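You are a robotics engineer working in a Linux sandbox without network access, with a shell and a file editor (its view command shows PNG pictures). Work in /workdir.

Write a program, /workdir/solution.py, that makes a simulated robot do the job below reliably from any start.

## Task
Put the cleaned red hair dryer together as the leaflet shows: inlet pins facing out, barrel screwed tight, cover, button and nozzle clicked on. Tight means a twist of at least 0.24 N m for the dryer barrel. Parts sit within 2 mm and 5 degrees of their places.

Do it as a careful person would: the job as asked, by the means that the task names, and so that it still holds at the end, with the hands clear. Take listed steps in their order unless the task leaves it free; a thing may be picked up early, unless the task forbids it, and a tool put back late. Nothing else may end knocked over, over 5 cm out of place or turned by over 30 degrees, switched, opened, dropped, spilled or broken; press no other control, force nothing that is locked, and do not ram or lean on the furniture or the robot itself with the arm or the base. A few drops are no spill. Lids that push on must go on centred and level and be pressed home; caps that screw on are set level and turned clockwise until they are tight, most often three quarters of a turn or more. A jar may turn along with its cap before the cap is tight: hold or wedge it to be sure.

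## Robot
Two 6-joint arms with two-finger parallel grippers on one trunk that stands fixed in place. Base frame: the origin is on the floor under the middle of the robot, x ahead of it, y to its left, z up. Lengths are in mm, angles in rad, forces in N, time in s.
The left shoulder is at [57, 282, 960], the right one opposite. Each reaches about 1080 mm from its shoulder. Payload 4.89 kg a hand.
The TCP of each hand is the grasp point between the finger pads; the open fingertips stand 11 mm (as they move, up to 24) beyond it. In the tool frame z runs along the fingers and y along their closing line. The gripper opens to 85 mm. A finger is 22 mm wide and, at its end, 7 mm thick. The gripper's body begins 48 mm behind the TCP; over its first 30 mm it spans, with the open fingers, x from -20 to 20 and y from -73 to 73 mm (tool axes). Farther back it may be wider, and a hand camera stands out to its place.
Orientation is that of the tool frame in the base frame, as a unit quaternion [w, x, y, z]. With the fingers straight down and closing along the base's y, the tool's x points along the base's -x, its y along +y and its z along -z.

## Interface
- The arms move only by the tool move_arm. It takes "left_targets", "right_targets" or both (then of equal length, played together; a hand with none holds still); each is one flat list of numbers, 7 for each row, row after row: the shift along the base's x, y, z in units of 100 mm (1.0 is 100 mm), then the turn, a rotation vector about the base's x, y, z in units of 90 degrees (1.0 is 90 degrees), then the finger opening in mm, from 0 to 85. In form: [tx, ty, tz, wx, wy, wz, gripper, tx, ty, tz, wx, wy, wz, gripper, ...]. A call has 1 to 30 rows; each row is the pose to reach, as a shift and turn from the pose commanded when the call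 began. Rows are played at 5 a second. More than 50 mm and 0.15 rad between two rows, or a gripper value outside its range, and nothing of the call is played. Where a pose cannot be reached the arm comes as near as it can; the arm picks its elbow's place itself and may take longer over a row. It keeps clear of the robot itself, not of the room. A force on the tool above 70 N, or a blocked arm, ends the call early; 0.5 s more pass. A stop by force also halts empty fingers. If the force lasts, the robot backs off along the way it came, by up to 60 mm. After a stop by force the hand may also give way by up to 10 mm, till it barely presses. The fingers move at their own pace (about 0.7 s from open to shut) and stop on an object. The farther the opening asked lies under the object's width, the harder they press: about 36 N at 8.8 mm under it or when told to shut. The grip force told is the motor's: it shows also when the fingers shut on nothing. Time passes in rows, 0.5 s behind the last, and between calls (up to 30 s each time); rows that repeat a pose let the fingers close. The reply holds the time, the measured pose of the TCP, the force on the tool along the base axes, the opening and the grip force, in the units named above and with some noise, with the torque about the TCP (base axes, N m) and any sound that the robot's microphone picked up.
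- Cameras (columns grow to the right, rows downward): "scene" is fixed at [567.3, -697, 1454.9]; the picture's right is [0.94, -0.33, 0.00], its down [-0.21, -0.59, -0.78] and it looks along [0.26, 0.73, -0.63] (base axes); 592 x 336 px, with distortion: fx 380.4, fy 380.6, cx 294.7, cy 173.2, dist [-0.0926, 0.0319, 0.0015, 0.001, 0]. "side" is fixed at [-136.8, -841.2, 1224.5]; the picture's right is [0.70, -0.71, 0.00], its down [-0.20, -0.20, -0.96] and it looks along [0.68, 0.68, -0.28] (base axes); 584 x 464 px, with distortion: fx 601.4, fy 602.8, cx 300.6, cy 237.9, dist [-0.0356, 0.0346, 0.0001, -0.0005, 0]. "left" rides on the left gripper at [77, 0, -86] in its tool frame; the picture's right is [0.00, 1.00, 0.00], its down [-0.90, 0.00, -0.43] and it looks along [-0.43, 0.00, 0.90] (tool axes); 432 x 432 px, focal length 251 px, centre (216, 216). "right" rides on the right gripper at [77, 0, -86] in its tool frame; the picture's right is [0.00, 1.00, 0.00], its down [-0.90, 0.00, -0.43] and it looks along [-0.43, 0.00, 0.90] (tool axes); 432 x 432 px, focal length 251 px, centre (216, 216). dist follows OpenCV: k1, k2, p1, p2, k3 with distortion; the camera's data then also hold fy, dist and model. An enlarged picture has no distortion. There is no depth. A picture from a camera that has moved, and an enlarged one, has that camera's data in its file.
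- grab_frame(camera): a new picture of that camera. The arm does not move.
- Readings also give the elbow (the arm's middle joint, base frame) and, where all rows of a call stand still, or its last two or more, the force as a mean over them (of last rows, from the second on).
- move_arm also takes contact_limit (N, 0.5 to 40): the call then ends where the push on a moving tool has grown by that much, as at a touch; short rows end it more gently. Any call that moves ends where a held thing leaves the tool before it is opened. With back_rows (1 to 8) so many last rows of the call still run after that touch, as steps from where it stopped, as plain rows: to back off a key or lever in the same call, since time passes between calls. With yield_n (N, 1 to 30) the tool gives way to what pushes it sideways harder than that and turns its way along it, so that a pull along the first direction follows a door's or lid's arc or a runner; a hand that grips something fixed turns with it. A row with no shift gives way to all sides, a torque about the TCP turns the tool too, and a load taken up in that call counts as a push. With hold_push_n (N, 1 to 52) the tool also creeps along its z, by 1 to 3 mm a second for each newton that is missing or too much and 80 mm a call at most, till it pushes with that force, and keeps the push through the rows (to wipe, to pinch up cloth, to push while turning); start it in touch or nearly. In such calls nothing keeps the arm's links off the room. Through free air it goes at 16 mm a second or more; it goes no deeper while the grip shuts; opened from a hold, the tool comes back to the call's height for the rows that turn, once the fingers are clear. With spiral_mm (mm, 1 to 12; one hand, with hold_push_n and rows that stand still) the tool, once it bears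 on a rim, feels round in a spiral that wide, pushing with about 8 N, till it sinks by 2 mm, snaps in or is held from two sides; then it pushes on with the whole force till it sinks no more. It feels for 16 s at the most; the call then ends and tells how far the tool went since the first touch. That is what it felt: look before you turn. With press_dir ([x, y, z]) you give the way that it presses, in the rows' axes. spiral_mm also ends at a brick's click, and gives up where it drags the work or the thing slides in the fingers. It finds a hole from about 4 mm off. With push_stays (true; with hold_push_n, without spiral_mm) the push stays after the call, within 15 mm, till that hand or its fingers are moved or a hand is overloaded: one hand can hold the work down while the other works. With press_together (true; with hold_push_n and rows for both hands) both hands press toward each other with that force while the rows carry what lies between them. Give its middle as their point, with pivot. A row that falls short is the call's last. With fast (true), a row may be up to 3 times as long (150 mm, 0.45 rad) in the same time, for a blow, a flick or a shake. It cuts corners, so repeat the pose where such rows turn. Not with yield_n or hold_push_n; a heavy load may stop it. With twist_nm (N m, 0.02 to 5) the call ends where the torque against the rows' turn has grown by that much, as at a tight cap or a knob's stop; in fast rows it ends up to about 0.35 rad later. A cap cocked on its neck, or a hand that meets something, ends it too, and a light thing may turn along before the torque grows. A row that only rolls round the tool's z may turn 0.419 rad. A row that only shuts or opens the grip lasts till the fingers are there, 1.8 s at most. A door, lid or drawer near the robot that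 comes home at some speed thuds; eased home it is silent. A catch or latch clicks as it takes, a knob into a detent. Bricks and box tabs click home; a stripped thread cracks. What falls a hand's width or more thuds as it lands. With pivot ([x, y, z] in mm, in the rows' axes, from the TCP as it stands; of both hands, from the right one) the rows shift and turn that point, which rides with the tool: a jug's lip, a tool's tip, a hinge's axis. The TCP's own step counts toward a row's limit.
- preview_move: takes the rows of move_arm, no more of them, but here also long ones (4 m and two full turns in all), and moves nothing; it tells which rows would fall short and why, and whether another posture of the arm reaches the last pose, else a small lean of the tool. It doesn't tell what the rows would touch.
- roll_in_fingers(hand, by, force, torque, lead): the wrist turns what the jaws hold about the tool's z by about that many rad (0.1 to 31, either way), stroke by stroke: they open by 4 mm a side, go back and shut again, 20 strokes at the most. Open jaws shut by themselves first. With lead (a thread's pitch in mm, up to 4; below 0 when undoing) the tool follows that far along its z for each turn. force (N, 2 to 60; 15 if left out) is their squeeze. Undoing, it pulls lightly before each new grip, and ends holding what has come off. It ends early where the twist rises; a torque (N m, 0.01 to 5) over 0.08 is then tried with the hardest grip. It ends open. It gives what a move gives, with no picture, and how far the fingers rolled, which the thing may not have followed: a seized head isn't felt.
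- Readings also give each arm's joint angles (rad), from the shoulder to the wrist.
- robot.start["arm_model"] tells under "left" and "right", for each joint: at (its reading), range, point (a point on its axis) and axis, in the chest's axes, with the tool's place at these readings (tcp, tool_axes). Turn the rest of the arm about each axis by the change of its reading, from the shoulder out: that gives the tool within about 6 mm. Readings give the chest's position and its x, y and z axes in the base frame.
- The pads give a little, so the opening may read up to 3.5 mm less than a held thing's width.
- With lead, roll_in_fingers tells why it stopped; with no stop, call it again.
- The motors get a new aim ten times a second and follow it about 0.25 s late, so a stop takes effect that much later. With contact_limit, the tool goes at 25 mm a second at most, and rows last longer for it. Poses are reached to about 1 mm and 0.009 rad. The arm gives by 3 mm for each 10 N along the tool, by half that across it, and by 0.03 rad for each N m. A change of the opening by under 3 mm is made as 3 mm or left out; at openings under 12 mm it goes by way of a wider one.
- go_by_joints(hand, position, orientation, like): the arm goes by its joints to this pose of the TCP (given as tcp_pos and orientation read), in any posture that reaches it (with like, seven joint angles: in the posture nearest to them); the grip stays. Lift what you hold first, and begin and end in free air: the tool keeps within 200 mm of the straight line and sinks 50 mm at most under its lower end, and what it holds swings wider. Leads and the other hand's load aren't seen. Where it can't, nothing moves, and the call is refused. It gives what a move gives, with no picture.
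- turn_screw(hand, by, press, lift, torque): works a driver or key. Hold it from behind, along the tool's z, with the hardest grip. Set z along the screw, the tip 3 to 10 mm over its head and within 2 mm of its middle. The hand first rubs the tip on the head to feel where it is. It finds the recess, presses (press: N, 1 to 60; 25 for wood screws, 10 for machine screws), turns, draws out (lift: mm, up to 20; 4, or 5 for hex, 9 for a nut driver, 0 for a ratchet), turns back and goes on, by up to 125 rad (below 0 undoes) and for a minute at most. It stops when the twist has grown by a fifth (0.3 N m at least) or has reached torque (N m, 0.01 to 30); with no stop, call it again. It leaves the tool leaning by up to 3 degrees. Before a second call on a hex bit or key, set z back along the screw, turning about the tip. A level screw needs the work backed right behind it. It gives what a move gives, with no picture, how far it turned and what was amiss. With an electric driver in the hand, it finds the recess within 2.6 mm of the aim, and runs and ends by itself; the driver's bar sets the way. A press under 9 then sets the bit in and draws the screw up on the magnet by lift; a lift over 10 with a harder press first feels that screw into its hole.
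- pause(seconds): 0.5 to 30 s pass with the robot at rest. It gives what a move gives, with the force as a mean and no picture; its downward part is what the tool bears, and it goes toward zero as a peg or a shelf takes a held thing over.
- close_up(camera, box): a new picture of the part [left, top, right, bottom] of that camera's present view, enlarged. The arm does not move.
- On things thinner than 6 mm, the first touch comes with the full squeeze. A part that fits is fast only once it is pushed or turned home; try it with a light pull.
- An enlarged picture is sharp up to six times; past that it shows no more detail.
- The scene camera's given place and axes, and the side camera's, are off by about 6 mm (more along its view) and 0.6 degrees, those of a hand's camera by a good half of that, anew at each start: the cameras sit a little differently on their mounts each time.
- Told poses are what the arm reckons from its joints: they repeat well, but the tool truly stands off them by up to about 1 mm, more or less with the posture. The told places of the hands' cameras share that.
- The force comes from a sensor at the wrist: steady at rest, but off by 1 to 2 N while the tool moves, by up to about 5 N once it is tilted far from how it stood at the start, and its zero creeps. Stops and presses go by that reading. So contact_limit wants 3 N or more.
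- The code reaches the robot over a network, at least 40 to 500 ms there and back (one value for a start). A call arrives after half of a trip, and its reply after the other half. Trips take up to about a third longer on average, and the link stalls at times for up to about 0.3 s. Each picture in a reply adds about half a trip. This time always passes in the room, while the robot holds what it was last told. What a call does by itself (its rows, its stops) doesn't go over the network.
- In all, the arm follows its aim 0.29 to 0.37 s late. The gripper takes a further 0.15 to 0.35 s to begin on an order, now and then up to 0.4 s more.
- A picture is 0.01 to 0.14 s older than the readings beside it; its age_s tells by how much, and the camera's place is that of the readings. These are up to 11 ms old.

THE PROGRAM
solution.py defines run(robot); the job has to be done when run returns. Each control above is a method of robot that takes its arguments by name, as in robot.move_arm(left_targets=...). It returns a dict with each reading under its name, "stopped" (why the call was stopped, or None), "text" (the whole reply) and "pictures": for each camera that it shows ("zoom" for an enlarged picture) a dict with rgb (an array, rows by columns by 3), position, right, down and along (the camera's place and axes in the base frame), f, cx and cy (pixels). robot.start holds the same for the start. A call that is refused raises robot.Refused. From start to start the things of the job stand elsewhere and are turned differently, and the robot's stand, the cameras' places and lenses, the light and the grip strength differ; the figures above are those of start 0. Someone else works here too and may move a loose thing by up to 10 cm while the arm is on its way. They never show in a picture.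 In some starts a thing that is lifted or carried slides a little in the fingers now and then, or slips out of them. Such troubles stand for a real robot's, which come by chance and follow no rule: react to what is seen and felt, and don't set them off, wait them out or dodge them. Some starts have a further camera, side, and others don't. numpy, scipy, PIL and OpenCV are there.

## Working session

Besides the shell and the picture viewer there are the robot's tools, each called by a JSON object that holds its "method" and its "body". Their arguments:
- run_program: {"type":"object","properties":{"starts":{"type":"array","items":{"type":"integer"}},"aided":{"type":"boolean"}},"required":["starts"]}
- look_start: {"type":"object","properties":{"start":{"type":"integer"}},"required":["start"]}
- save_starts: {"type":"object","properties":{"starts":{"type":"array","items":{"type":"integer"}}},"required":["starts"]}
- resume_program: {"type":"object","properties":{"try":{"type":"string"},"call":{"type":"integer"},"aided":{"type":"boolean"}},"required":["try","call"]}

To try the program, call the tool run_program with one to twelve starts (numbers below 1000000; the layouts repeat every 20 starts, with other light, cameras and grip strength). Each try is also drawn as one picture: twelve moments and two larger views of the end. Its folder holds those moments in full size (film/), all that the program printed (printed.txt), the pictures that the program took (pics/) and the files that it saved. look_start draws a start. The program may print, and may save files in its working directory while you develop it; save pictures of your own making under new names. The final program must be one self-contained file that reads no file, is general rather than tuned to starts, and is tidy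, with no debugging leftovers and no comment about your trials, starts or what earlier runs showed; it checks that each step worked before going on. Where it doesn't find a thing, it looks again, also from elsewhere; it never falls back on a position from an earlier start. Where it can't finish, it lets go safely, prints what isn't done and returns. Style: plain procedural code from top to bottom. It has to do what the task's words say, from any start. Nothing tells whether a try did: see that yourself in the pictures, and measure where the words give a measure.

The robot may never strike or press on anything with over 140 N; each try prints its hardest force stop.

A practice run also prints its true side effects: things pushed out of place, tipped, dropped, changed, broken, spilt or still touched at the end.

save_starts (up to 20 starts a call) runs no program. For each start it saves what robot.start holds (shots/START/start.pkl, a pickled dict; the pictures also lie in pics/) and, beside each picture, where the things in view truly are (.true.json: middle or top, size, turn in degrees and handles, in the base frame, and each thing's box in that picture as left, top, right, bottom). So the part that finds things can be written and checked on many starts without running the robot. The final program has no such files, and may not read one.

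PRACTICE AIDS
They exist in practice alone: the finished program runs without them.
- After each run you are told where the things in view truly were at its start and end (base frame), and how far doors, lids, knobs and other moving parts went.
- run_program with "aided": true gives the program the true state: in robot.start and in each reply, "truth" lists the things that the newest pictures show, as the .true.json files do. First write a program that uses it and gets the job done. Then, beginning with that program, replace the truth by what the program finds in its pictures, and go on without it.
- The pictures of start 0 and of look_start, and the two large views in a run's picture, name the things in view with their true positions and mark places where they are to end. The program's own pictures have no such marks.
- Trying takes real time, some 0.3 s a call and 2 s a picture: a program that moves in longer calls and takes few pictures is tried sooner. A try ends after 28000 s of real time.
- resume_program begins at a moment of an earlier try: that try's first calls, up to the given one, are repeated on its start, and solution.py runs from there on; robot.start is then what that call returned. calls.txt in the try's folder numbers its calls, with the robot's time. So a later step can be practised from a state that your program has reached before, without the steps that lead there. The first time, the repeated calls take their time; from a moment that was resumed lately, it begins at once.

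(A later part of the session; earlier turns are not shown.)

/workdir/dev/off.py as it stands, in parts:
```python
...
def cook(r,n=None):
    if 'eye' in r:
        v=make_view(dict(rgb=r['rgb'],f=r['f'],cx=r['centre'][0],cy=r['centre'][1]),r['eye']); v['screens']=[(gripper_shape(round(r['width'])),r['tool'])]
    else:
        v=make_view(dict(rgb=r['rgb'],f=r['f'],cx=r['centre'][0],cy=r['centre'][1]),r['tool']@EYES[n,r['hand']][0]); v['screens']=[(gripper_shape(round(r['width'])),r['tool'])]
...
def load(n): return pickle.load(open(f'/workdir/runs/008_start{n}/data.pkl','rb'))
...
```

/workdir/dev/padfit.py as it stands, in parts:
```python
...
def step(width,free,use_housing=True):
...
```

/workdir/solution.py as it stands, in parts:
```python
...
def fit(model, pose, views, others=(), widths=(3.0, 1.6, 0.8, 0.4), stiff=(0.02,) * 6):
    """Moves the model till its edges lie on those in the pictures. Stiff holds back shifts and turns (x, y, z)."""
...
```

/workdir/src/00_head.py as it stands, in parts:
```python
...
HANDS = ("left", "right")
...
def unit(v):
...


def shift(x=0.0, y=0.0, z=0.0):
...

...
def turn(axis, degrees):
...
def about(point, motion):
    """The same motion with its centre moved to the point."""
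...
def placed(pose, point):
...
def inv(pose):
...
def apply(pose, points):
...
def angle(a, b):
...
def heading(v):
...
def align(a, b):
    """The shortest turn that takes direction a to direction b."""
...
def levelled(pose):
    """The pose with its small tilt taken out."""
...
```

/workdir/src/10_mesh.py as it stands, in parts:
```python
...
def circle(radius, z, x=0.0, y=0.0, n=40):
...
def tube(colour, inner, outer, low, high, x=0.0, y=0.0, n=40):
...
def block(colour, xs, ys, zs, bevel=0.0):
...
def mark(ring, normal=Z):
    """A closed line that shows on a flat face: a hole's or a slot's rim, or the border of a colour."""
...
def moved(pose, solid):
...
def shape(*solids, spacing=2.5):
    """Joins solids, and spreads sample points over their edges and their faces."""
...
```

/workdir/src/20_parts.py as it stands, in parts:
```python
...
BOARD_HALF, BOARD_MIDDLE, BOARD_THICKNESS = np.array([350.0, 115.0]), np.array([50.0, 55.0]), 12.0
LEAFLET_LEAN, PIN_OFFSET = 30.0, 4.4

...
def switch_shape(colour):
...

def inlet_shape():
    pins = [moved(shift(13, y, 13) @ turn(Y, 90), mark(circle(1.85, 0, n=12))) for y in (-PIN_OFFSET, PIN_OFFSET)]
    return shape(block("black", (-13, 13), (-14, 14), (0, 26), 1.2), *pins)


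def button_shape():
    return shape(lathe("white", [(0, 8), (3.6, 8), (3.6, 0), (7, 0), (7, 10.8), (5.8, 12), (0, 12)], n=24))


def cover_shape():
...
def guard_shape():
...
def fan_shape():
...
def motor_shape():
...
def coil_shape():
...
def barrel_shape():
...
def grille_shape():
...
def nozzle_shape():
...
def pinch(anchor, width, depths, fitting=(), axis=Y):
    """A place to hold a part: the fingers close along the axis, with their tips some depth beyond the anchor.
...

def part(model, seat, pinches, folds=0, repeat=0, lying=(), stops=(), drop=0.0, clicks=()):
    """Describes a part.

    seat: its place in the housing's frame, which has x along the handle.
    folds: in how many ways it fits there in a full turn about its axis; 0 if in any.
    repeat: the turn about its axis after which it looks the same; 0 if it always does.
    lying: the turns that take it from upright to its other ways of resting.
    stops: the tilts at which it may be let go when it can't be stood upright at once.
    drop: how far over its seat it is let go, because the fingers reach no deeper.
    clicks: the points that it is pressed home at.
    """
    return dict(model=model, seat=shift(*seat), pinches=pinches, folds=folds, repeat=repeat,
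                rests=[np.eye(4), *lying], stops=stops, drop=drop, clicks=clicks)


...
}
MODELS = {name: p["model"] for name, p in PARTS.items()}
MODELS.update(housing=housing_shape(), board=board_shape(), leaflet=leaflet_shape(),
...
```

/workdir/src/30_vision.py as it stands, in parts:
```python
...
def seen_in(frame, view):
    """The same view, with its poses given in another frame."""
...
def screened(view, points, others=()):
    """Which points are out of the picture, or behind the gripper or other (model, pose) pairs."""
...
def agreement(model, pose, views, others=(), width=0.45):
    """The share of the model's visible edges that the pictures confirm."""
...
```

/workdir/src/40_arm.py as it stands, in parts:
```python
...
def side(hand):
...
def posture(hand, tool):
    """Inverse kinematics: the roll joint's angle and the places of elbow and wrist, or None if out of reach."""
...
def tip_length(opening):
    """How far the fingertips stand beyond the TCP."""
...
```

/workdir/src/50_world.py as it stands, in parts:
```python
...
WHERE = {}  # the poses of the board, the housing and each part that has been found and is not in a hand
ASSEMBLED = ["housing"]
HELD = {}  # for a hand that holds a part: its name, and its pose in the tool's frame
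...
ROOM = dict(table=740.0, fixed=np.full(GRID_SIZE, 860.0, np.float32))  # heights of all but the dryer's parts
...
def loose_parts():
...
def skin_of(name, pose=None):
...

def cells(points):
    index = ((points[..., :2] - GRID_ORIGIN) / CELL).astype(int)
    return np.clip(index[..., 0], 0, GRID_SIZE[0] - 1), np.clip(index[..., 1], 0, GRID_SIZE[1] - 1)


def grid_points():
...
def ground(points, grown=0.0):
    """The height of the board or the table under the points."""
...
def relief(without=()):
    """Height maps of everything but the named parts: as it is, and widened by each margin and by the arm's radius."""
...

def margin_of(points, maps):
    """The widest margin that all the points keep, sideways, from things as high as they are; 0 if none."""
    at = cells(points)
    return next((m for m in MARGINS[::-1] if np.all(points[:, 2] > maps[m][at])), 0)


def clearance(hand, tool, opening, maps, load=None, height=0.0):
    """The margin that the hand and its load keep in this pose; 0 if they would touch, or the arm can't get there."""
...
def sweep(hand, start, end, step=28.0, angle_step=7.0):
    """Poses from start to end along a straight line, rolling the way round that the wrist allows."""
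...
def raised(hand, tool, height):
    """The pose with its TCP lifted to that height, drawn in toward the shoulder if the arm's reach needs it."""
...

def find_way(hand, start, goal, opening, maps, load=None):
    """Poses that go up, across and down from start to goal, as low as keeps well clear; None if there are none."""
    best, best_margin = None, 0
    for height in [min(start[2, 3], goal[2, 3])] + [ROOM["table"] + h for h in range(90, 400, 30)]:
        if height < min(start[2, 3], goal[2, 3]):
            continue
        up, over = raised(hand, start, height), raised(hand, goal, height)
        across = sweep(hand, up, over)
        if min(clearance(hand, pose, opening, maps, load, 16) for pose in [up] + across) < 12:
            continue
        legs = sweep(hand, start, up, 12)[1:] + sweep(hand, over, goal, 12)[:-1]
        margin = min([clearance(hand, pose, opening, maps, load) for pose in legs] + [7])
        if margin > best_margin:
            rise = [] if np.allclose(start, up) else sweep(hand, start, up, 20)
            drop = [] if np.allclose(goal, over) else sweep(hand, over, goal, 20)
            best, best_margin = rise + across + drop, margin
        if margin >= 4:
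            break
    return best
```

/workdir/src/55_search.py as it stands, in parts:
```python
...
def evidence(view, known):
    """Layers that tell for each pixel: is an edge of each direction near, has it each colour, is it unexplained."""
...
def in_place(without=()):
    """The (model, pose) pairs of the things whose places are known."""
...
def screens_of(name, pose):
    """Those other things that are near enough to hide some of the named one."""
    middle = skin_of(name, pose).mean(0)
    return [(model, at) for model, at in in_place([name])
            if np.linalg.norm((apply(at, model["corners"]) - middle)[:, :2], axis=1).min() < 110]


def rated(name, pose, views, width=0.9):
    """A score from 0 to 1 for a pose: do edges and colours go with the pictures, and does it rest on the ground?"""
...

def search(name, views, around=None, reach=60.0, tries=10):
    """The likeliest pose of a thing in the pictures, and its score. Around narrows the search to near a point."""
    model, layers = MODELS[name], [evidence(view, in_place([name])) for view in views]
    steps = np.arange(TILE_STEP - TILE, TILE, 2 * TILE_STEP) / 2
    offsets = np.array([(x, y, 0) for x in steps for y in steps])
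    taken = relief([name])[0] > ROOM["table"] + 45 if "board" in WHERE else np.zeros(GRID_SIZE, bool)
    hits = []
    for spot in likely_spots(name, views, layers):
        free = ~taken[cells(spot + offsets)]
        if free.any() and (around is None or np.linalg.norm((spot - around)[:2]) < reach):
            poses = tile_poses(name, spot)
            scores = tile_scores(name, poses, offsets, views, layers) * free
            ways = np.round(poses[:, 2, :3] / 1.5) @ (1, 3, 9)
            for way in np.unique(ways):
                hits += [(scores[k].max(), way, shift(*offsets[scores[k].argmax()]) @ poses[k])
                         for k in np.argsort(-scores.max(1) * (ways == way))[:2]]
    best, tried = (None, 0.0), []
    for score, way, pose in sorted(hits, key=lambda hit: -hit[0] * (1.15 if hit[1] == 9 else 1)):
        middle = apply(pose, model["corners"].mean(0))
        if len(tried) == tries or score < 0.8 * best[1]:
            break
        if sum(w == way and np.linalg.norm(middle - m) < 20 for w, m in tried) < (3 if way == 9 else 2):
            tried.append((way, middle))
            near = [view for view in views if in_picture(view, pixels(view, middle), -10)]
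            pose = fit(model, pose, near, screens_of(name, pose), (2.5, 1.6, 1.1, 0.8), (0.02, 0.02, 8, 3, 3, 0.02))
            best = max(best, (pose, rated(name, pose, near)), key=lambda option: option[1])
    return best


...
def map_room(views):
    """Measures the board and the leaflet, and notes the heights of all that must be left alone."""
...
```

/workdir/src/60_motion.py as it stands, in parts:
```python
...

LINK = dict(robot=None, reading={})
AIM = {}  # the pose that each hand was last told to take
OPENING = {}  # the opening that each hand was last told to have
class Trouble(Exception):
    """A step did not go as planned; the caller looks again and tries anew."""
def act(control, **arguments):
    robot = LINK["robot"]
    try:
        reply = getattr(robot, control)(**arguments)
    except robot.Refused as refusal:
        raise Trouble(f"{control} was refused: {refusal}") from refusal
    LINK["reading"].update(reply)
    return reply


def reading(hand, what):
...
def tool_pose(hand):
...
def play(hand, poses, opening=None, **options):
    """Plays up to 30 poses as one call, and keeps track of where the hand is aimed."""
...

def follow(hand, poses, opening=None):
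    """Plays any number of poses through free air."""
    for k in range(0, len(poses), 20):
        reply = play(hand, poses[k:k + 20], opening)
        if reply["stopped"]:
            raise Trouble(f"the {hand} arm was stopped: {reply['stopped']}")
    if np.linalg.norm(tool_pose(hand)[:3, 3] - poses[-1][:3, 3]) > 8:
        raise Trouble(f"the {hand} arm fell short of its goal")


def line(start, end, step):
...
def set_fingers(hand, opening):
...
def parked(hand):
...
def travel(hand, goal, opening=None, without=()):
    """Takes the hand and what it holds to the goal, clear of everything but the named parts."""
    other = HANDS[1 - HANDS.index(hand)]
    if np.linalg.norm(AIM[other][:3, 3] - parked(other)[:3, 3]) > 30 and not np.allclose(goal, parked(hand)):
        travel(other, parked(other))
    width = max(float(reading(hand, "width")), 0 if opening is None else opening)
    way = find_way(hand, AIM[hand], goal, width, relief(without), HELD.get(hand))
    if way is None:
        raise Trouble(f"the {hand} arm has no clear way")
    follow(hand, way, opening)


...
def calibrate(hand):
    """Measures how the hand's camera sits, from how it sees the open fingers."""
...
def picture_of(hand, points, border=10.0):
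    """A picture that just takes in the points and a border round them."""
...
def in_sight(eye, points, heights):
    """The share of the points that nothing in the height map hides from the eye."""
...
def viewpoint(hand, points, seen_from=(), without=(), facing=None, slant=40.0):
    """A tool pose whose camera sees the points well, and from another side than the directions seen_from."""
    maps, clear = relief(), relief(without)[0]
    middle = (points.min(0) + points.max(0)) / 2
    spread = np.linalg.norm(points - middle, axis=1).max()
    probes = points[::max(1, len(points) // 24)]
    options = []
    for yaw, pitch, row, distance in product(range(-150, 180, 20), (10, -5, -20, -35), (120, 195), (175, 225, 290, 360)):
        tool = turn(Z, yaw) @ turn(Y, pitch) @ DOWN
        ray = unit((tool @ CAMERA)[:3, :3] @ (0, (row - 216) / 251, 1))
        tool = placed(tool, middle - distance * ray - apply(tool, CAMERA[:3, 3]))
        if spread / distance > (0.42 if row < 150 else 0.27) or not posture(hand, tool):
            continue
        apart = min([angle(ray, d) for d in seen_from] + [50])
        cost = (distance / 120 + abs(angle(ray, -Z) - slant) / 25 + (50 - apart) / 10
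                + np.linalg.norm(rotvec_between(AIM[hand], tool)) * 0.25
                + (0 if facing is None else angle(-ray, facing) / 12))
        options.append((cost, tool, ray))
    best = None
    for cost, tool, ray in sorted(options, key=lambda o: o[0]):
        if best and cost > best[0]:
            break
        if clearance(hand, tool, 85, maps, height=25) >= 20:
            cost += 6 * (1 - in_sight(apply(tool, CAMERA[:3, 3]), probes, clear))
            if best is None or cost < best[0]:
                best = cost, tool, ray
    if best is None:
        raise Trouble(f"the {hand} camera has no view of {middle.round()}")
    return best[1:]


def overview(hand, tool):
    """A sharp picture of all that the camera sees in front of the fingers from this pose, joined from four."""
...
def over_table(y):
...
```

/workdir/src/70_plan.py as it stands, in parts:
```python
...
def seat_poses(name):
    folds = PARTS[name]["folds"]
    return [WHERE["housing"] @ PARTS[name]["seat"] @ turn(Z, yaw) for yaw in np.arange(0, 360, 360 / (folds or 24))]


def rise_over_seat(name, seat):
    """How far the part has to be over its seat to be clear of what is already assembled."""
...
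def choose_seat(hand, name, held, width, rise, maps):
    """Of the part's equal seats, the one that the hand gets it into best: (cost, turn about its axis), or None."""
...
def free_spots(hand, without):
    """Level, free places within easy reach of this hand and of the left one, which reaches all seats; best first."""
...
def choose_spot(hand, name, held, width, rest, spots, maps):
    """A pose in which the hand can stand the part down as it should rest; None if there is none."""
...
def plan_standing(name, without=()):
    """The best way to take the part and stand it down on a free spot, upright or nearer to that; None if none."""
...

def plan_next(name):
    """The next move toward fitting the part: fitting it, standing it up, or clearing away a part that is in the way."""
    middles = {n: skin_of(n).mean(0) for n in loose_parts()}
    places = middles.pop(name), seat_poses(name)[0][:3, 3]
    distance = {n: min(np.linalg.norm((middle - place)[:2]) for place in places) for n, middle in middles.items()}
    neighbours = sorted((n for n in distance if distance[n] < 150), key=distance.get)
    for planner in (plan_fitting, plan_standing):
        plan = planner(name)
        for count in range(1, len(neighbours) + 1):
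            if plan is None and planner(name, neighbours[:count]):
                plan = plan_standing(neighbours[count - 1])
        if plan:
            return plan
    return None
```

```bash
cd /workdir && python3 - <<'EOF'
s=open('src/20_parts.py').read()
a=s.index("def inlet_shape():"); b=s.index("def button_shape():")
s=s[:a]+'''def pins_shape():
    return shape(*[moved(shift(13, y, 13) @ turn(Y, 90), mark(circle(1.85, 0, n=12))) for y in (-4.4, 4.4)])


'''+s[b:]
s=s.replace("LEAFLET_LEAN, PIN_OFFSET = 30.0, 4.4","LEAFLET_LEAN = 30.0")
a=s.index("def part(model"); b=s.index("MODELS = {")
s=s[:a]+'''def part(model, seat, top, pinches, base="housing", folds=0, repeat=0, lying=(), alike=(), sign=None, stops=(),
         joint="loose", snug=0.0, drop=0.0):
    """Describes a part.

    seat: its place in the housing's frame, which has x along the handle; base is the part that centres it there.
    top: the point that is touched or pressed once it is in, and the opening of the fingers for that.
    folds: in how many ways it fits its seat in a full turn about its axis; 0 if in any.
    repeat: the turn about its axis after which it looks the same; 0 if it always does.
    lying: the turns that take it from upright to its other ways of resting.
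    alike: the turns after which it looks nearly the same.
    sign: a small feature on one face, and the turns that nothing but this feature tells apart.
    stops: the tilts at which it may be let go when it can't be stood upright at once.
    joint: how it is made fast: loose, push, click or screw.
    snug: how far over its seat it begins to resist.
    drop: how far over its seat it is let go.
    """
    return dict(model=model, seat=shift(*seat), top=top, pinches=pinches, base=base, folds=folds, repeat=repeat,
                rests=[np.eye(4), *lying], alike=[np.eye(4), *alike], sign=sign, stops=stops, joint=joint, snug=snug,
                drop=drop)


def turns_about(height, *turns):
    return [about(height * Z, turn(axis, degrees)) for axis, degrees in turns]


def switch(colour, x):
    return part(switch_shape(colour), (x, 0, 12), ((0, 0, 26), 15),
                [pinch((0, 0, 13), 28, (4, 0, -4), [-6]), pinch((0, 0, 13), 24, (4, 0, -4), axis=X)],
                folds=2, repeat=180, lying=[turn(Y, 90), turn(X, 90)], alike=[turn(Z, 90)], stops=[90])


def disc_part(model, seat, hub, rim, overturned, **more):
    """A flat round part with a hub; hub and rim are (height, width), overturned is its tilt with the hub down."""
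    pinches = [pinch((0, 0, hub[0]), hub[1], (4.5, 3, 1.5), (4.5, 3)), pinch((0, 0, rim[0]), rim[1], (5, 3, 1.5))]
    return part(model, (0, 0, seat), ((0, 0, model["corners"][:, 2].max()), 8 * (seat < 50)), pinches,
                lying=[turn(Y, overturned), turn(Y, 180)], stops=(40, 55, 66), **more)


PARTS = {
    "cord inlet": part(shape(block("black", (-13, 13), (-14, 14), (0, 26), 1.2)), (146.4, 0, 12), ((0, 0, 26), 0),
                       [pinch((0, 0, 13), 28, (4, 0, -4), [-6]), pinch((0, 0, 13), 26, (4, 0, -4), [-6], X),
                        pinch((0, 0, 13), 26, (4, 0, -4), axis=Z)],
                       folds=1, repeat=180, lying=[turn(X, 90)], alike=turns_about(13, (Z, 90), (X, 90)),
                       sign=(pins_shape(), turns_about(13, (Y, 0), (Z, 180), (Y, 90), (Y, -90))), stops=[90]),
    "fan switch": switch("blue", 111.8),
    "heat switch": switch("yellow", 80),
    "handle cover": part(cover_shape(), (102, 0, 30), ((32, 0, 11), 0),
                         [pinch((x, 0, 7), 36, (4.5, 3, 1.5, 0, -2), (4.5, 3, 1.5) * (abs(x) < 30))
                          for x in (0, -20, 20, -48, 48)],
                         folds=1, repeat=360, lying=[turn(X, 90), turn(X, -90), turn(Y, -176)],
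                         alike=turns_about(5.5, (Z, 180), (X, 180), (Y, 180)), stops=(30, 45, 60), joint="click",
                         snug=1.7),
    "cool button": part(button_shape(), (56.3, 0, 41), ((0, 0, 12), 0),
                        [pinch((0, 0, 7.5), 14, (4.5, 2.5, 0), (4.5, 2.5))], "handle cover",
                        lying=[turn(Y, 90)], sign=(shape(mark(circle(3.6, 0, n=24), -Z)), turns_about(6, (Y, 0), (Y, 180))),
                        stops=[90], joint="click", snug=2.2),
    "lint filter": disc_part(shape(tube("green", 7.5, 30.3, 0, 4.4), tube("white", 3.5, 7.5, 0, 14.4, n=24)), 4.4,
                             (11, 15), (2.2, 60.6), 156, joint="push", snug=34, drop=7),
    "hair guard": disc_part(guard_shape(), 19, (8, 15), (1, 60.6), 158),
    "fan wheel": disc_part(fan_shape(), 30, (17, 15), (5, 56), 153, repeat=360 / 7),
    "dryer motor": part(motor_shape(), (0, 0, 52.5), ((0, 0, 36.8), 0),
                        [pinch((0, 0, 27), 28.2, (12, 8, 4), (12, 8)), pinch((0, 0, 5), 66.8, (8, 4))],
                        lying=[turn(Y, 125), turn(Y, 180)], stops=(25, 40, 125)),
    "heater coil": part(coil_shape(), (0, 0, 60), ((0, 0, 66), 0), [pinch((0, 0, 28), 38, (8, 4), [4])], "dryer motor",
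                        repeat=60, lying=[turn(Y, 90)], stops=[90]),
    "heat sleeve": part(shape(tube("tan", 20.2, 21.8, 0, 70)), (0, 0, 60), ((0, 0, 70), 36),
                        [pinch((0, 0, 50), 43.6, (10, 6), [6])], "heater coil", lying=[turn(Y, 90)]),
    "dryer barrel": part(barrel_shape(), (0, 0, 48), ((0, 0, 102), 42),
                         [pinch((0, 0, 72), 54, (14, 8), [8]), pinch((0, 0, 58), 54, [14])],
                         lying=[turn(Y, 98), turn(Y, 90), turn(Y, 180)], stops=[98], joint="screw", snug=6.4, drop=6.4),
    "front grille": disc_part(grille_shape(), 144, (14, 14), (5, 49.4), 148, base="dryer barrel"),
    "dryer nozzle": part(nozzle_shape(), (0, 0, 138), ((0, 0, 66), 8),
                         [pinch((0, 0, 20), 56.4, (8, 4), (8, 4), turn(Z, a)[:3, 1]) for a in (0, 20, -20, 40, -40)]
                         + [pinch((0, 0, 14), 56.4, (8, 4), axis=X), pinch((0, 0, 58), 66, (14, 8), axis=X)],
                         "dryer barrel", folds=2, repeat=180, lying=[turn(X, 90), turn(X, 120), turn(Y, 95)],
                         stops=(20, 90), joint="click", snug=10),
}
'''+s[b:]
open('src/20_parts.py','w').write(s)

s=open('src/50_world.py').read()
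s=s.replace('''def cells(points):''','''def middle_of(name, pose=None):
    corners = MODELS[name]["corners"]
    return apply(WHERE[name] if pose is None else pose, (corners.min(0) + corners.max(0)) / 2)


def cells(points):''')
s=s.replace('''def margin_of(points, maps):''','''def over_loose_parts(maps):
    """The height maps filled up to the tallest loose part, since that may have been moved anywhere."""
    top = max([skin_of(name)[:, 2].max() for name in loose_parts()], default=0.0)
    return {key: np.maximum(heights, np.float32(top - 8)) for key, heights in maps.items()}


def margin_of(points, maps):''')
a=s.index("def find_way(")
s=s[:a]+'''def find_way(hand, start, goal, opening, maps, load=None):
    """Poses that go up and across, as low as keeps well clear, and poses that go down to the goal; or None."""
    high, lowest = over_loose_parts(maps), min(start[2, 3], goal[2, 3])
    best, best_margin = None, 0
    for height in [lowest] + [h for h in ROOM["table"] + np.arange(90, 400, 20) if h > lowest]:
        up, over = raised(hand, start, height), raised(hand, goal, height)
        across = sweep(hand, up, over)
        if any(clearance(hand, pose, opening, high, load, 16) < 12 for pose in across[::-1] + [up]):
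            continue
        margins = [max(1, clearance(hand, pose, opening, maps, load)) for pose in sweep(hand, start, up, 12)[1:]]
        margins += [clearance(hand, pose, opening, maps, load) for pose in sweep(hand, over, goal, 12)[:-1]]
        if min(margins + [4]) > best_margin:
            rise = [] if np.allclose(start, up) else sweep(hand, start, up, 20)
            descent = [] if np.allclose(goal, over) else sweep(hand, over, goal, 12)
            best, best_margin = (rise + across, descent), min(margins + [4])
        if best_margin == 4:
            break
    return best
'''
open('src/50_world.py','w').write(s)

s=open('src/60_motion.py').read()
s=s.replace('''LINK = dict(robot=None, reading={})''','''LINK = dict(robot=None, reading={}, heard=[])''')
s=s.replace('''    LINK["reading"].update(reply)
''','''    LINK["reading"].update(reply)
    LINK["heard"].append(str(reply.get("heard")))
''')
s=s.replace('''def follow(hand, poses, opening=None):
    """Plays any number of poses through free air."""
    for k in range(0, len(poses), 20):
        reply = play(hand, poses[k:k + 20], opening)''','''def follow(hand, poses, opening=None, **options):
    """Plays any number of poses through free air."""
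    for k in range(0, len(poses), 28):
        reply = play(hand, poses[k:k + 28], opening, **options)''')
s=s.replace('''    way = find_way(hand, AIM[hand], goal, width, relief(without), HELD.get(hand))
    if way is None:
        raise Trouble(f"the {hand} arm has no clear way")
    follow(hand, way, opening)''','''    maps = relief(without)
    way = find_way(hand, AIM[hand], goal, width, maps, HELD.get(hand))
    if way is None:
        raise Trouble(f"the {hand} arm has no clear way")
    if not way[1] or clearance(hand, goal, width, over_loose_parts(maps), HELD.get(hand), 10):
        follow(hand, way[0] + way[1], opening)
    else:
        follow(hand, way[0], opening)
        follow(hand, way[1], contact_limit=10)''')
s=s.replace('''    maps, clear = relief(), relief(without)[0]''','''    maps, clear = over_loose_parts(relief()), relief(without)[0]''')
s=s.replace("(120, 195), (175, 225, 290, 360))","(120, 195), range(200, 401, 40))")
s=s.replace("if clearance(hand, tool, 85, maps, height=25) >= 20:","if clearance(hand, tool, 85, maps, height=17) >= 20:")
open('src/60_motion.py','w').write(s)

s=open('src/70_plan.py').read()
s=s.replace('''    folds = PARTS[name]["folds"]
    return [WHERE["housing"] @ PARTS[name]["seat"] @ turn(Z, yaw) for yaw in np.arange(0, 360, 360 / (folds or 24))]''','''    """The part's equal poses in its seat, centred on the part that takes it."""
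    base, seat = PARTS[name]["base"], WHERE["housing"] @ PARTS[name]["seat"]
    if base in PARTS:
        seat[:2, 3] = (WHERE[base] @ inv(PARTS[base]["seat"]) @ PARTS[name]["seat"])[:2, 3]
    return [seat @ turn(Z, yaw) for yaw in np.arange(0, 360, 360 / (PARTS[name]["folds"] or 24))]''')
s=s.replace('''def plan_next(name):
    """The next move toward fitting the part: fitting it, standing it up, or clearing away a part that is in the way."""
    middles = {n: skin_of(n).mean(0) for n in loose_parts()}''','''def plan_next(name, may_fit):
    """The next move toward fitting the part: fitting it, standing it up, or clearing away a part that is in the way."""
    middles = {n: middle_of(n) for n in loose_parts()}''')
s=s.replace("for planner in (plan_fitting, plan_standing):","for planner in (plan_fitting, plan_standing) if may_fit else (plan_standing,):")
open('src/70_plan.py','w').write(s)

s=open('src/55_search.py').read()
s=s.replace('''    middle = skin_of(name, pose).mean(0)
    return [(model''','''    middle = middle_of(name, pose)
    return [(model''')
s=s.replace('''        free = ~taken[cells(spot + offsets)]
''','''        free = ~taken[cells(spot + offsets)]
        for place in avoid:
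            free &= np.linalg.norm((spot + offsets - place)[:, :2], axis=1) > 15
''').replace("def search(name, views, around=None, reach=60.0, tries=10):","def search(name, views, around=None, reach=60.0, avoid=(), tries=10):")
s=s.replace('''    """The likeliest pose of a thing in the pictures, and its score. Around narrows the search to near a point."""''','''    """The likeliest pose of a thing in the pictures, and its score; within reach of a point, off the places to avoid."""''')
open('src/55_search.py','w').write(s)
EOF
cat > src/75_look.py <<'EOF'


# ---------------------------------------------------------------- finding the housing and the parts

SEARCH_ORDER = ("dryer barrel", "handle cover", "lint filter", "fan switch", "heat switch", "dryer nozzle", "dryer motor",
                "heater coil", "heat sleeve", "front grille", "hair guard", "fan wheel", "cord inlet", "cool button")
MEASURED = set()  # the loose parts whose poses come from close pictures
REFUTED = {name: [] for name in PARTS}  # places where a part seemed to be from afar, but not from close by


def close_view(name, rays, facing=None):
    """A picture of a thing from another side than the rays so far; its ray is added to them."""
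    points = skin_of(name)
    hands = HANDS if middle_of(name)[1] > 0 else HANDS[::-1]
    for hand in hands:
        found = viewpoint(hand, points, rays, [name], facing)
        if found:
            travel(hand, found[0], 85)
            rays.append(found[1])
            return picture_of(hand, points, 22)
    raise Trouble(f"no camera gets a view of the {name}")


def move_assembly(change):
    for name in ASSEMBLED:
        WHERE[name] = change @ WHERE[name]


def find_housing():
    """Searches for the housing from above, and measures it from close by."""
    for hand, y in (("left", 100), ("left", 250), ("right", -50), ("right", -200)):
        pose, score = search("housing", [overview(hand, over_table(y))])
        if score < 0.2:
            continue
        move_assembly(levelled(pose) @ inv(WHERE.setdefault("housing", levelled(pose))))
        rays = []
        views = [close_view("housing", rays) for _ in range(2)]
        others = screens_of("housing", WHERE["housing"])
        pose = levelled(fit(MODELS["housing"], WHERE["housing"], views, others, stiff=LEVEL))
        if agreement(MODELS["housing"], pose, views, others) > 0.3:
            return move_assembly(pose @ inv(WHERE["housing"]))
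    raise Trouble("the housing is not seen")


def survey(attempt):
    """Pictures of the whole work area from above; each attempt takes them from other places."""
    aside = shift(*((0, 0), (-60, -60), (35, -30))[attempt % 3])
    rows = [("left", y) for y in (-20, 140, 300)] + [("right", y) for y in (-180, -340, -500)]
    return [overview(hand, aside @ over_table(WHERE["housing"][1, 3] + y)) for hand, y in rows]


def find_parts(views):
    """Checks the loose parts' noted places in the pictures, and searches for all parts that are not there."""
    for name in loose_parts():
        for view in views:
            evidence(view, in_place([name]))
        pose = fit(MODELS[name], WHERE[name], views, screens_of(name, WHERE[name]), (1.2, 0.8), (3,) * 6)
        if rated(name, pose, views) < 0.3:
            forget(name)
    for name in SEARCH_ORDER:
        if name not in WHERE:
            pose, score = search(name, views, avoid=REFUTED[name])
            if score > 0.22:
                WHERE[name] = pose


def forget(name):
    WHERE.pop(name, None)
    MEASURED.discard(name)


def best_pose(name, views):
    """The pose near the noted one that goes best with close pictures, and how well it does."""
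    model, others = MODELS[name], screens_of(name, WHERE[name])
    found, _ = search(name, views, middle_of(name), 55, tries=6)

    def best_fit(starts, widths):
        poses = [fit(model, start, views, others, widths) for start in starts if start is not None]
        return max(poses, key=lambda pose: rated(name, pose, views, widths[-1]))

    pose = best_fit([WHERE[name], found], (3, 1.6, 0.8))
    pose = best_fit([pose @ alike for alike in PARTS[name]["alike"]], (1.2, 0.7, 0.4))
    if angle(pose[:3, 2], Z) < 3:
        pose = fit(model, levelled(pose), views, others, (0.6, 0.4), LEVEL)
    return pose, agreement(model, pose, views, others)


def sign_normal(name, pose):
    return pose[:3, :3] @ PARTS[name]["sign"][0]["normals"][0, 0]


def sign_strength(name, pose, views):
    """How clearly the pictures show the part's sign where this pose has it; None if none looks at that face."""
    sign, heights = PARTS[name]["sign"][0], relief([name])[0]
    points = apply(pose, sign["points"])
    facing = [view for view in views if unit(view["eye"][:3, 3] - points[0]) @ sign_normal(name, pose) > 0.4
              and in_sight(view["eye"][:3, 3], points, heights) > 0.9 and not screened(view, points).any()]
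    return max((agreement(sign, pose, [view], width=0.5) for view in facing), default=None)


def right_way_round(name, pose, views):
    """The pose that has the part's sign on the right face; and, if that is still open, the side to look from next."""
    poses = [pose @ way for way in PARTS[name]["sign"][1]]
    shown = [sign_strength(name, way, views) for way in poses]
    strongest, likeliest = max(((s or 0.0, way) for s, way in zip(shown, poses)), key=lambda option: option[0])
    unseen = sorted((way for s, way in zip(shown, poses) if s is None), key=lambda way: -sign_normal(name, way)[2])
    if strongest > 0.15 or not unseen:
        return likeliest, None
    if sign_normal(name, unseen[0])[2] > -0.6:
        return unseen[0], sign_normal(name, unseen[0])
    return (likeliest if strongest > 0.08 else unseen[0]), None


def inspect(name):
    """Measures a loose part from two sides or more. Gives the pictures, and whether it is known which way round it is."""
    rays, facing = [], None
    views = [close_view(name, rays)]
    while len(views) < 5:
        views.append(close_view(name, rays, facing))
        pose, sure = best_pose(name, views)
        if sure < (0.25 if len(views) == 2 else 0.3):
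            if name not in MEASURED:
                REFUTED[name] = REFUTED[name][-1:] + [middle_of(name)]
            forget(name)
            raise Trouble(f"the {name} is not where it was")
        if PARTS[name]["sign"]:
            pose, facing = right_way_round(name, pose, views)
        if name == "cord inlet" and pose[2, 2] < -0.1:  # its top and its bottom are the same
            pose = pose @ about(13 * Z, turn(X, 180))
        WHERE[name] = pose
        if facing is None and (sure > 0.45 or len(views) > 2):
            break
    MEASURED.add(name)
    return views, facing is None
EOF
cat > src/80_handle.py <<'EOF'


# ---------------------------------------------------------------- handling parts

SQUEEZE = 9.0  # how far under a part's width the fingers are told to close
TIGHT, PITCH = 0.35, 4.0  # the twist for the barrel in N m, and its thread's lead


def gripping(hand):
    return reading(hand, "width") > OPENING[hand] + 3


def check_grip(hand):
    if hand in HELD and not gripping(hand):
        raise Trouble(f"the {HELD[hand][0]} has slipped out of the fingers")


def feel_way(hand, goal, step=3.0, limit=4.0):
    """Goes toward the goal till the hand meets something; gives how far short of the goal it stopped."""
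    way = unit(goal[:3, 3] - AIM[hand][:3, 3])
    play(hand, line(AIM[hand], goal, step), contact_limit=limit)
    check_grip(hand)
    return float((goal[:3, 3] - tool_pose(hand)[:3, 3]) @ way)


def move_straight(hand, goal, step=8.0):
    follow(hand, line(AIM[hand], goal, step))


def withdraw(hand, distance=45.0):
    """Draws the hand back along its fingers."""
    play(hand, line(AIM[hand], tool_pose(hand) @ shift(z=-distance), 8))


def take(plan, views):
    """Goes over the part, looks once more, grips it and lifts it."""
    name, hand, grasp = plan["name"], plan["hand"], plan["grasp"]
    model, others = MODELS[name], screens_of(name, WHERE[name])
    travel(hand, WHERE[name] @ plan["approach"] @ shift(z=-40), plan["opening"])
    view = picture_of(hand, skin_of(name))
    pose = fit(model, WHERE[name], views + [view] * 3, others, (1.2, 0.7, 0.4), (0.02,) * 3 + (100, 100, 0.5))
    if agreement(model, pose, [view], others, 0.7) < 0.2:
        raise Trouble(f"the {name} is no longer under the fingers")
    WHERE[name] = pose
    move_straight(hand, pose @ plan["approach"] @ shift(z=-36))
    if feel_way(hand, pose @ plan["approach"], 4) > 3:
        raise Trouble(f"the fingers met something on their way to the {name}")
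    set_fingers(hand, grasp["width"] - SQUEEZE)
    if abs(reading(hand, "width") - grasp["width"] + 0.5) > 3.5:
        set_fingers(hand, plan["opening"])
        raise Trouble(f"the fingers did not close on the {name}")
    held = inv(tool_pose(hand)) @ pose @ plan["approach"] @ inv(grasp["pose"])
    HELD[hand] = name, shift(y=(inv(grasp["pose"]) - held)[1, 3]) @ held
    forget(name)
    move_straight(hand, raised(hand, AIM[hand], AIM[hand][2, 3] + 22), 6)


def measure_held(hand):
    """Measures how the part sits in the fingers, where it may have swung or slid."""
    check_grip(hand)
    name, pose = HELD[hand]
    model, tool = MODELS[name], tool_pose(hand)
    view = seen_in(tool, picture_of(hand, skin_of(name, tool @ pose), 12))
    best, sure = pose, 0.25
    for slide, swing in product((0, 7), (0, 8, -8, 16, -16, 26, -26)):
        start = shift(z=slide) @ about((tip_length(OPENING[hand]) - 8) * Z, turn(Y, swing)) @ pose
        found = fit(model, start, [view], widths=(3, 2, 1.2, 0.7, 0.4, 0.3), stiff=(0.3, 0.3, 0.3, 3, 0.3, 1))
        score = agreement(model, found, [view]) * (0.9 if slide or swing else 1)
        sure, best = max((sure, best), (score, found), key=lambda option: option[0])
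        if sure > 0.5:
            break
    HELD[hand] = name, best


def measure_base(hand):
    """Measures, past the held part, just where the part that is to take it stands."""
    name, held = HELD[hand]
    base = PARTS[name]["base"]
    others = screens_of(base, WHERE[base]) + [(MODELS[name], tool_pose(hand) @ held)]
    view = picture_of(hand, skin_of(base))
    pose = levelled(fit(MODELS[base], WHERE[base], [view], others, (1.5, 0.8, 0.4), (0.5, 0.5, 30, 1e6, 1e6, 1)))
    if agreement(MODELS[base], pose, [view], others) < 0.2:
        return False
    if base == "housing":
        move_assembly(pose @ inv(WHERE[base]))
    else:
        WHERE[base] = pose
    return True


def let_go(hand, extra=10.0):
    name, pose = HELD.pop(hand)
    WHERE[name] = tool_pose(hand) @ pose
    set_fingers(hand, float(reading(hand, "width")) + extra)


def stand_down(hand, rest):
    """Sets what the hand holds down on a free spot, turned as rest says."""
    measure_held(hand)
    (name, held), width = HELD[hand], float(reading(hand, "width"))
    pose = choose_spot(hand, name, held, width, rest, free_spots(hand, []), relief())
    if pose is None:
        raise Trouble(f"there is no free spot for the {name}")
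    travel(hand, shift(z=14) @ pose @ inv(held))
    measure_held(hand)
    if feel_way(hand, shift(z=-3) @ pose @ inv(HELD[hand][1]), 2) > 10:
        raise Trouble(f"something is in the way of the {name}")
    let_go(hand, 14)
    withdraw(hand)


def press(hand, force, rows=10, **options):
    play(hand, [AIM[hand]] * rows, hold_push_n=force, press_dir=[0, 0, -1], **options)


def lower_in(hand, seat):
    """Lowers the held part into its seat by feel; gives whether it got as deep as the fingers can take it."""
    name, held = HELD[hand]
    joint, snug, drop = (PARTS[name][key] for key in ("joint", "snug", "drop"))
    home = seat @ inv(held)

    def height():
        return tool_pose(hand)[2, 3] - home[2, 3]

    feel_way(hand, shift(z=drop - 3) @ home)
    if height() > snug + 1.2:
        press(hand, 15, 3, spiral_mm=3)
        check_grip(hand)
        home[:2, 3] = tool_pose(hand)[:2, 3]
    if height() > snug + 1.5:
        return False
    if joint == "push":
        feel_way(hand, shift(z=drop) @ home, 2, 30)
    if joint == "click":
        feel_way(hand, shift(z=-13) @ home, 2, 40)
    play(hand, [shift(z=0.3) @ tool_pose(hand)] * 2)
    return True


def touch_top(hand, name, force=0.0):
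    """Touches the top of a part in its seat, first pressing on it with the force; gives how far it stands too high."""
    point, opening = PARTS[name]["top"]
    down = about(AIM[hand][:3, 3], align(AIM[hand][:3, 2], -Z)) @ AIM[hand]
    home = placed(down, apply(seat_poses(name)[0], point) + tip_length(opening) * Z)
    over = shift(z=max(0.0, skin_of(name)[:, 2].max() - apply(seat_poses(name)[0], point)[2]) + 6) @ home
    move_straight(hand, shift(z=max(0.0, over[2, 3] - tool_pose(hand)[2, 3])) @ tool_pose(hand))
    follow(hand, line(AIM[hand], over, 8) + [over] * 3, opening)
    if feel_way(hand, shift(z=-5) @ home, 2) > 1 and force:
        press(hand, force)
        move_straight(hand, shift(z=4) @ tool_pose(hand), 4)
        feel_way(hand, shift(z=-5) @ home, 2)
    excess = tool_pose(hand)[2, 3] - home[2, 3]
    WHERE[name] = placed(levelled(WHERE[name]), seat_poses(name)[0][:3, 3] + excess * Z)
    move_straight(hand, over)
    return excess


def turn_barrel(hand, name, sense):
    """Turns the barrel stroke by stroke, on (1) or off (-1); gives whether the twist has risen to tight."""
    place = PARTS[name]["pinches"][0]
    down = about(AIM[hand][:3, 3], align(AIM[hand][:3, 2], -Z)) @ AIM[hand]
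    tool = placed(down, (*seat_poses(name)[0][:2, 3], WHERE[name][2, 3] + place["anchor"][2] + 12))
    set_fingers(hand, place["width"] + 12)
    move_straight(hand, tool)
    for _ in range(3):
        reply = act("roll_in_fingers", hand=hand, by=8 * sense, force=30, torque=TIGHT + (sense < 0), lead=PITCH * sense)
        if reply["stopped"]:
            break
    AIM[hand] = tool_pose(hand)
    set_fingers(hand, place["width"] + 12)
    move_straight(hand, tool)
    return "torque asked" in str(reply["stopped"])


def make_fast(hand, name):
    """Finishes the joint of a part that was just let go in its seat; gives whether it now sits right."""
    joint = PARTS[name]["joint"]
    if joint == "screw":
        if turn_barrel(hand, name, 1) and abs(touch_top(hand, name)) < 1.8:
            return True
        turn_barrel(hand, name, -1)
        return False
    for force in dict(loose=(0, 15), push=(25, 45), click=(0, 45, 52))[joint]:
        excess = touch_top(hand, name, force)
        clicked = any("snap" in sound or "click" in sound for sound in LINK["heard"])
        if excess < -3 or excess > 6 + PARTS[name]["snug"]:
            break
        if excess < 1.6 and (joint != "click" or clicked or (force == 52 and excess < 1)):
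            return True
    return False


def pins_face_out(name):
    pose = WHERE[name]
    view = close_view(name, [], sign_normal(name, pose))
    pose = fit(MODELS[name], pose, [view], screens_of(name, pose), (1.2, 0.7, 0.4), (0.5, 0.5, 30, 1e6, 1e6, 3))
    return (sign_strength(name, pose, [view]) or 0.0) > 0.08 and angle(sign_normal(name, pose), WHERE["housing"][:3, 0]) < 10


def fit_in(hand):
    """Carries the held part over its seat, measures both, lowers it in, makes it fast and checks it."""
    name, width = HELD[hand][0], float(reading(hand, "width"))
    rise = rise_over_seat(name, seat_poses(name)[0])
    choice = choose_seat(hand, name, HELD[hand][1], width, rise, relief(ASSEMBLED))
    if choice is None:
        raise Trouble(f"the {hand} arm does not get the {name} to its seat")

    def goal(height):
        return shift(z=height) @ seat_poses(name)[choice[1]] @ inv(HELD[hand][1])

    for attempt in range(3):
        aside = [goal(rise + 20) @ shift(x=-d) for d in (40 - 10 * attempt, 15)]
        travel(hand, next((pose for pose in aside if posture(hand, pose)), goal(rise + 20)))
        measure_held(hand)
        if angle(goal(0)[:3, 2], -Z) > 14 or not posture(hand, goal(rise + 4)):
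            raise Trouble(f"the {name} has swung in the fingers")
        if not measure_base(hand) and attempt:
            raise Trouble(f"the seat of the {name} is not where it was")
        follow(hand, line(AIM[hand], goal(rise + 12), 15) + line(goal(rise + 12), goal(rise + 4), 4))
        LINK["heard"].clear()
        if lower_in(hand, seat_poses(name)[choice[1]]):
            break
        move_straight(hand, shift(z=goal(rise + 15)[2, 3] - AIM[hand][2, 3]) @ AIM[hand])
    else:
        raise Trouble(f"the {name} does not go into its seat")
    let_go(hand, 8)
    if not make_fast(hand, name) or (name == "cord inlet" and not pins_face_out(name)):
        raise Trouble(f"the {name} does not sit right")
    WHERE[name] = placed(WHERE[name], seat_poses(name)[0][:3, 3])
    ASSEMBLED.append(name)


def empty_hand(hand):
    """Sets down whatever the hand still holds, as gently as it can be done, and lifts the hand into free air."""
    if hand in HELD and gripping(hand):
        play(hand, line(AIM[hand], raised(hand, AIM[hand], AIM[hand][2, 3] + 30), 8))
        as_held = align((tool_pose(hand) @ HELD[hand][1])[2, :3], Z)
        for rest in (np.eye(4), as_held):
            try:
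                return stand_down(hand, rest)
            except Trouble as trouble:
                print(trouble)
        if gripping(hand):
            play(hand, line(AIM[hand], placed(AIM[hand], (*AIM[hand][:2, 3], ROOM["table"])), 10), contact_limit=5)
            let_go(hand)
    HELD.pop(hand, None)
    if AIM[hand][2, 3] < ROOM["table"] + 200:
        withdraw(hand, 35)
        play(hand, line(AIM[hand], raised(hand, AIM[hand], ROOM["table"] + 200), 15))
EOF
cat > src/90_main.py <<'EOF'


# ---------------------------------------------------------------- the job

def retry(step, times):
    """Runs a step till it goes through, with empty hands before each new try; gives whether it did."""
    for attempt in range(times):
        try:
            if step(attempt):
                return True
        except Trouble as trouble:
            print(trouble)
            for hand in HANDS:
                empty_hand(hand)
    return False


def get_bearings(attempt):
    """Calibrates the hands' cameras, and finds the housing, the parts and what stands round them."""
    WHERE.clear()
    for hand in HANDS:
        travel(hand, shift(-40 * attempt) @ over_table(250 * side(hand)), 85)
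        calibrate(hand)
    find_housing()
    ROOM["table"] = WHERE["housing"][2, 3] - BOARD_THICKNESS
    views = survey(attempt)
    map_room(views)
    find_parts(views)
    return True


def look_for_missing():
    """Surveys the table anew, from place after place, while a part's whereabouts are not known."""
    for attempt in range(3):
        if all(name in WHERE for name in PARTS):
            break
        find_parts(survey(attempt))


def neighbours_of(name, gap):
    points = skin_of(name)[::20, :2]
    return [other for other in loose_parts() if other != name
            and np.linalg.norm(points[:, None] - skin_of(other)[::20, :2], axis=2).min() < gap]


def advance(name):
    """Makes the next move toward fitting the part; gives whether it is in."""
    look_for_missing()
    if name not in WHERE:
        raise Trouble(f"the {name} is not to be seen")
    for other in neighbours_of(name, 30):
        if other not in MEASURED:
            inspect(other)
    views, way_known = inspect(name)
    plan = plan_next(name, way_known)
    if plan and plan["name"] != name:
        views, _ = inspect(plan["name"])
        plan = plan_standing(plan["name"])
    if plan is None:
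        raise Trouble(f"the fingers have no way to take the {name}")
    take(plan, views)
    if plan["rest"] is None:
        fit_in(plan["hand"])
    else:
        stand_down(plan["hand"], plan["rest"])
    return name in ASSEMBLED


def park_hands(_):
    for hand in HANDS:
        travel(hand, parked(hand), 85)
    return True


def run(robot):
    LINK.update(robot=robot, reading=dict(robot.start))
    for hand in HANDS:
        AIM[hand], OPENING[hand] = tool_pose(hand), 85.0
    if retry(get_bearings, 3):
        for name in PARTS:
            if not retry(lambda _: advance(name), 10):
                break
    retry(park_hands, 2)
    left_over = [name for name in PARTS if name not in ASSEMBLED]
    print("Not done: " + ", ".join(left_over) if left_over else "The hair dryer is put together.")
EOF
python3 - <<'EOF'
s=open('/workdir/src/60_motion.py').read()
s=s.replace('''    if best is None:
        raise Trouble(f"the {hand} camera has no view of {middle.round()}")
    return best[1:]''','''    return best and best[1:]''').replace('''"""A tool pose whose camera sees the points well, and from another side than the directions seen_from."""''','''"""A tool pose whose camera sees the points well, from another side than the rays seen_from, and its ray; or None."""''')
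open('/workdir/src/60_motion.py','w').write(s)
EOF
cat > /tmp/insp.py <<'EOF'
exec(open('/workdir/dev/off.py').read())
for n in [int(a) for a in sys.argv[1:]]:
    T,D=load(n); WHERE.clear(); c=T['dryer housing']['centre']; WHERE['board']=WHERE['housing']=shift(c[0],c[1]+63.7,751.6)@turn(Z,-90); ROOM['table']=739.6; ROOM['fixed'][:]=ground(grid_points())
    s=f'{n}:'; t0=time.time()
    for name in SEARCH_ORDER:
        V=[cook(v,n) for v in D[name]]; t=T[name]
        WHERE[name]=shift(*np.add(t['centre'],(3,-2,1)))@turn(Z,t['yaw']+5)@shift(z=-t['size'][2]/2)
        p,sure=best_pose(name,V[:2]); extra=''
        if PARTS[name]['sign']:
            extra=' '+str([None if (x:=sign_strength(name,p@w,V)) is None else round(x,2) for w in PARTS[name]['sign'][1]]); p,f=right_way_round(name,p,V); extra+=' open'*(f is not None)
            if name=='cord inlet' and p[2,2]<-.1: p=p@about(13*Z,turn(X,180))
        WHERE[name]=p; e,a=np.linalg.norm(middle_of(name)-t['centre']),angle(p[:3,2],Z)-t['tilt']; rep=360/(PARTS[name]['folds'] or 1e9); dy=(heading(p[:3,0])-t['yaw']+rep/2)%rep-rep/2
        s+=f' | {name.split()[1]} {sure:.2f}{extra}'+(f' **e{e:.1f} a{a:.0f} t{t["tilt"]} y{dy:.0f}' if e>2.2 or abs(a)>4 or (abs(dy)>3 and t['tilt']<45) else '')
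    print(s,f'{time.time()-t0:.0f}s',flush=True)
EOF
(OMP_NUM_THREADS=1 python3 /tmp/insp.py 3 5 6 7 11 > /tmp/a.txt 2>&1 & OMP_NUM_THREADS=1 python3 /tmp/insp.py 12 14 15 18 19 > /tmp/b.txt 2>&1; wait); cat /tmp/a.txt /tmp/b.txt
```

```text
3: | barrel 0.56 | cover 0.74 | filter 0.80 | switch 0.76 | switch 0.74 | nozzle 0.61 | motor 0.70 | coil 0.67 | sleeve 0.81 | grille 0.68 | guard 0.53 **e2.4 a4 t0 y0 | wheel 0.64 | inlet 0.80 [np.float64(0.31), None, None, np.float64(0.1)] | button 0.64 [None, np.float64(0.03)] 19s
5: | barrel 0.64 | cover 0.74 | filter 0.85 | switch 0.76 | switch 0.77 | nozzle 0.73 | motor 0.72 | coil 0.69 | sleeve 0.77 | grille 0.68 | guard 0.59 **e2.5 a1 t17 y0 | wheel 0.67 | inlet 0.73 [np.float64(0.07), np.float64(0.04), None, np.float64(0.02)] | button 0.63 [None, np.float64(0.06)] 16s
6: | barrel 0.58 | cover 0.78 | filter 0.81 | switch 0.47 **e7.9 a-85 t90 y1 | switch 0.80 | nozzle 0.64 | motor 0.70 | coil 0.62 | sleeve 0.75 | grille 0.72 | guard 0.77 | wheel 0.63 | inlet 0.80 [np.float64(0.26), np.float64(0.03), None, np.float64(0.05)] | button 0.63 [None, np.float64(0.03)] 14s
7: | barrel 0.65 | cover 0.69 | filter 0.73 | switch 0.74 | switch 0.75 | nozzle 0.72 | motor 0.64 | coil 0.58 | sleeve 0.70 | grille 0.68 | guard 0.51 **e2.6 a0 t0 y0 | wheel 0.62 | inlet 0.72 [np.float64(0.22), np.float64(0.06), None, np.float64(0.1)] | button 0.56 [None, np.float64(0.09)] open 12s
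11: | barrel 0.21 **e14.5 a-3 t90 y0 | cover 0.72 | filter 0.68 | switch 0.78 | switch 0.78 | nozzle 0.72 | motor 0.68 | coil 0.64 | sleeve 0.72 | grille 0.74 | guard 0.45 **e2.4 a0 t0 y0 | wheel 0.61 | inlet 0.78 [np.float64(0.28), np.float64(0.04), np.float64(0.08), None] | button 0.65 [None, np.float64(0.01)] 13s
12: | barrel 0.60 | cover 0.56 | filter 0.79 | switch 0.61 | switch 0.62 | nozzle 0.64 | motor 0.63 | coil 0.64 | sleeve 0.64 | grille 0.60 | guard 0.58 | wheel 0.65 | inlet 0.68 [np.float64(0.19), None, None, np.float64(0.07)] | button 0.53 [None, np.float64(0.03)] 17s
14: | barrel 0.64 | cover 0.73 | filter 0.80 | switch 0.76 | switch 0.79 | nozzle 0.71 | motor 0.68 | coil 0.64 | sleeve 0.70 | grille 0.72 | guard 0.74 | wheel 0.65 | inlet 0.72 [np.float64(0.36), np.float64(0.05), None, np.float64(0.05)] | button 0.61 [None, np.float64(0.06)] 16s
15: | barrel 0.59 | cover 0.62 | filter 0.78 | switch 0.72 | switch 0.71 | nozzle 0.71 | motor 0.72 | coil 0.66 | sleeve 0.78 | grille 0.62 | guard 0.76 | wheel 0.67 | inlet 0.72 [np.float64(0.2), None, None, np.float64(0.04)] | button 0.64 [None, np.float64(0.01)] 13s
18: | barrel 0.70 | cover 0.61 | filter 0.80 | switch 0.65 | switch 0.59 | nozzle 0.57 | motor 0.72 | coil 0.66 | sleeve 0.72 | grille 0.63 | guard 0.58 **e2.5 a-1 t21 y0 | wheel 0.66 | inlet 0.63 [np.float64(0.17), np.float64(0.1), None, np.float64(0.05)] | button 0.56 [None, np.float64(0.02)] 13s
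19: | barrel 0.65 | cover 0.72 | filter 0.76 | switch 0.72 | switch 0.69 | nozzle 0.64 | motor 0.68 | coil 0.68 | sleeve 0.64 | grille 0.67 | guard 0.69 | wheel 0.62 | inlet 0.76 [np.float64(0.15), np.float64(0.04), None, np.float64(0.06)] | button 0.60 [None, np.float64(0.03)] 12s
```

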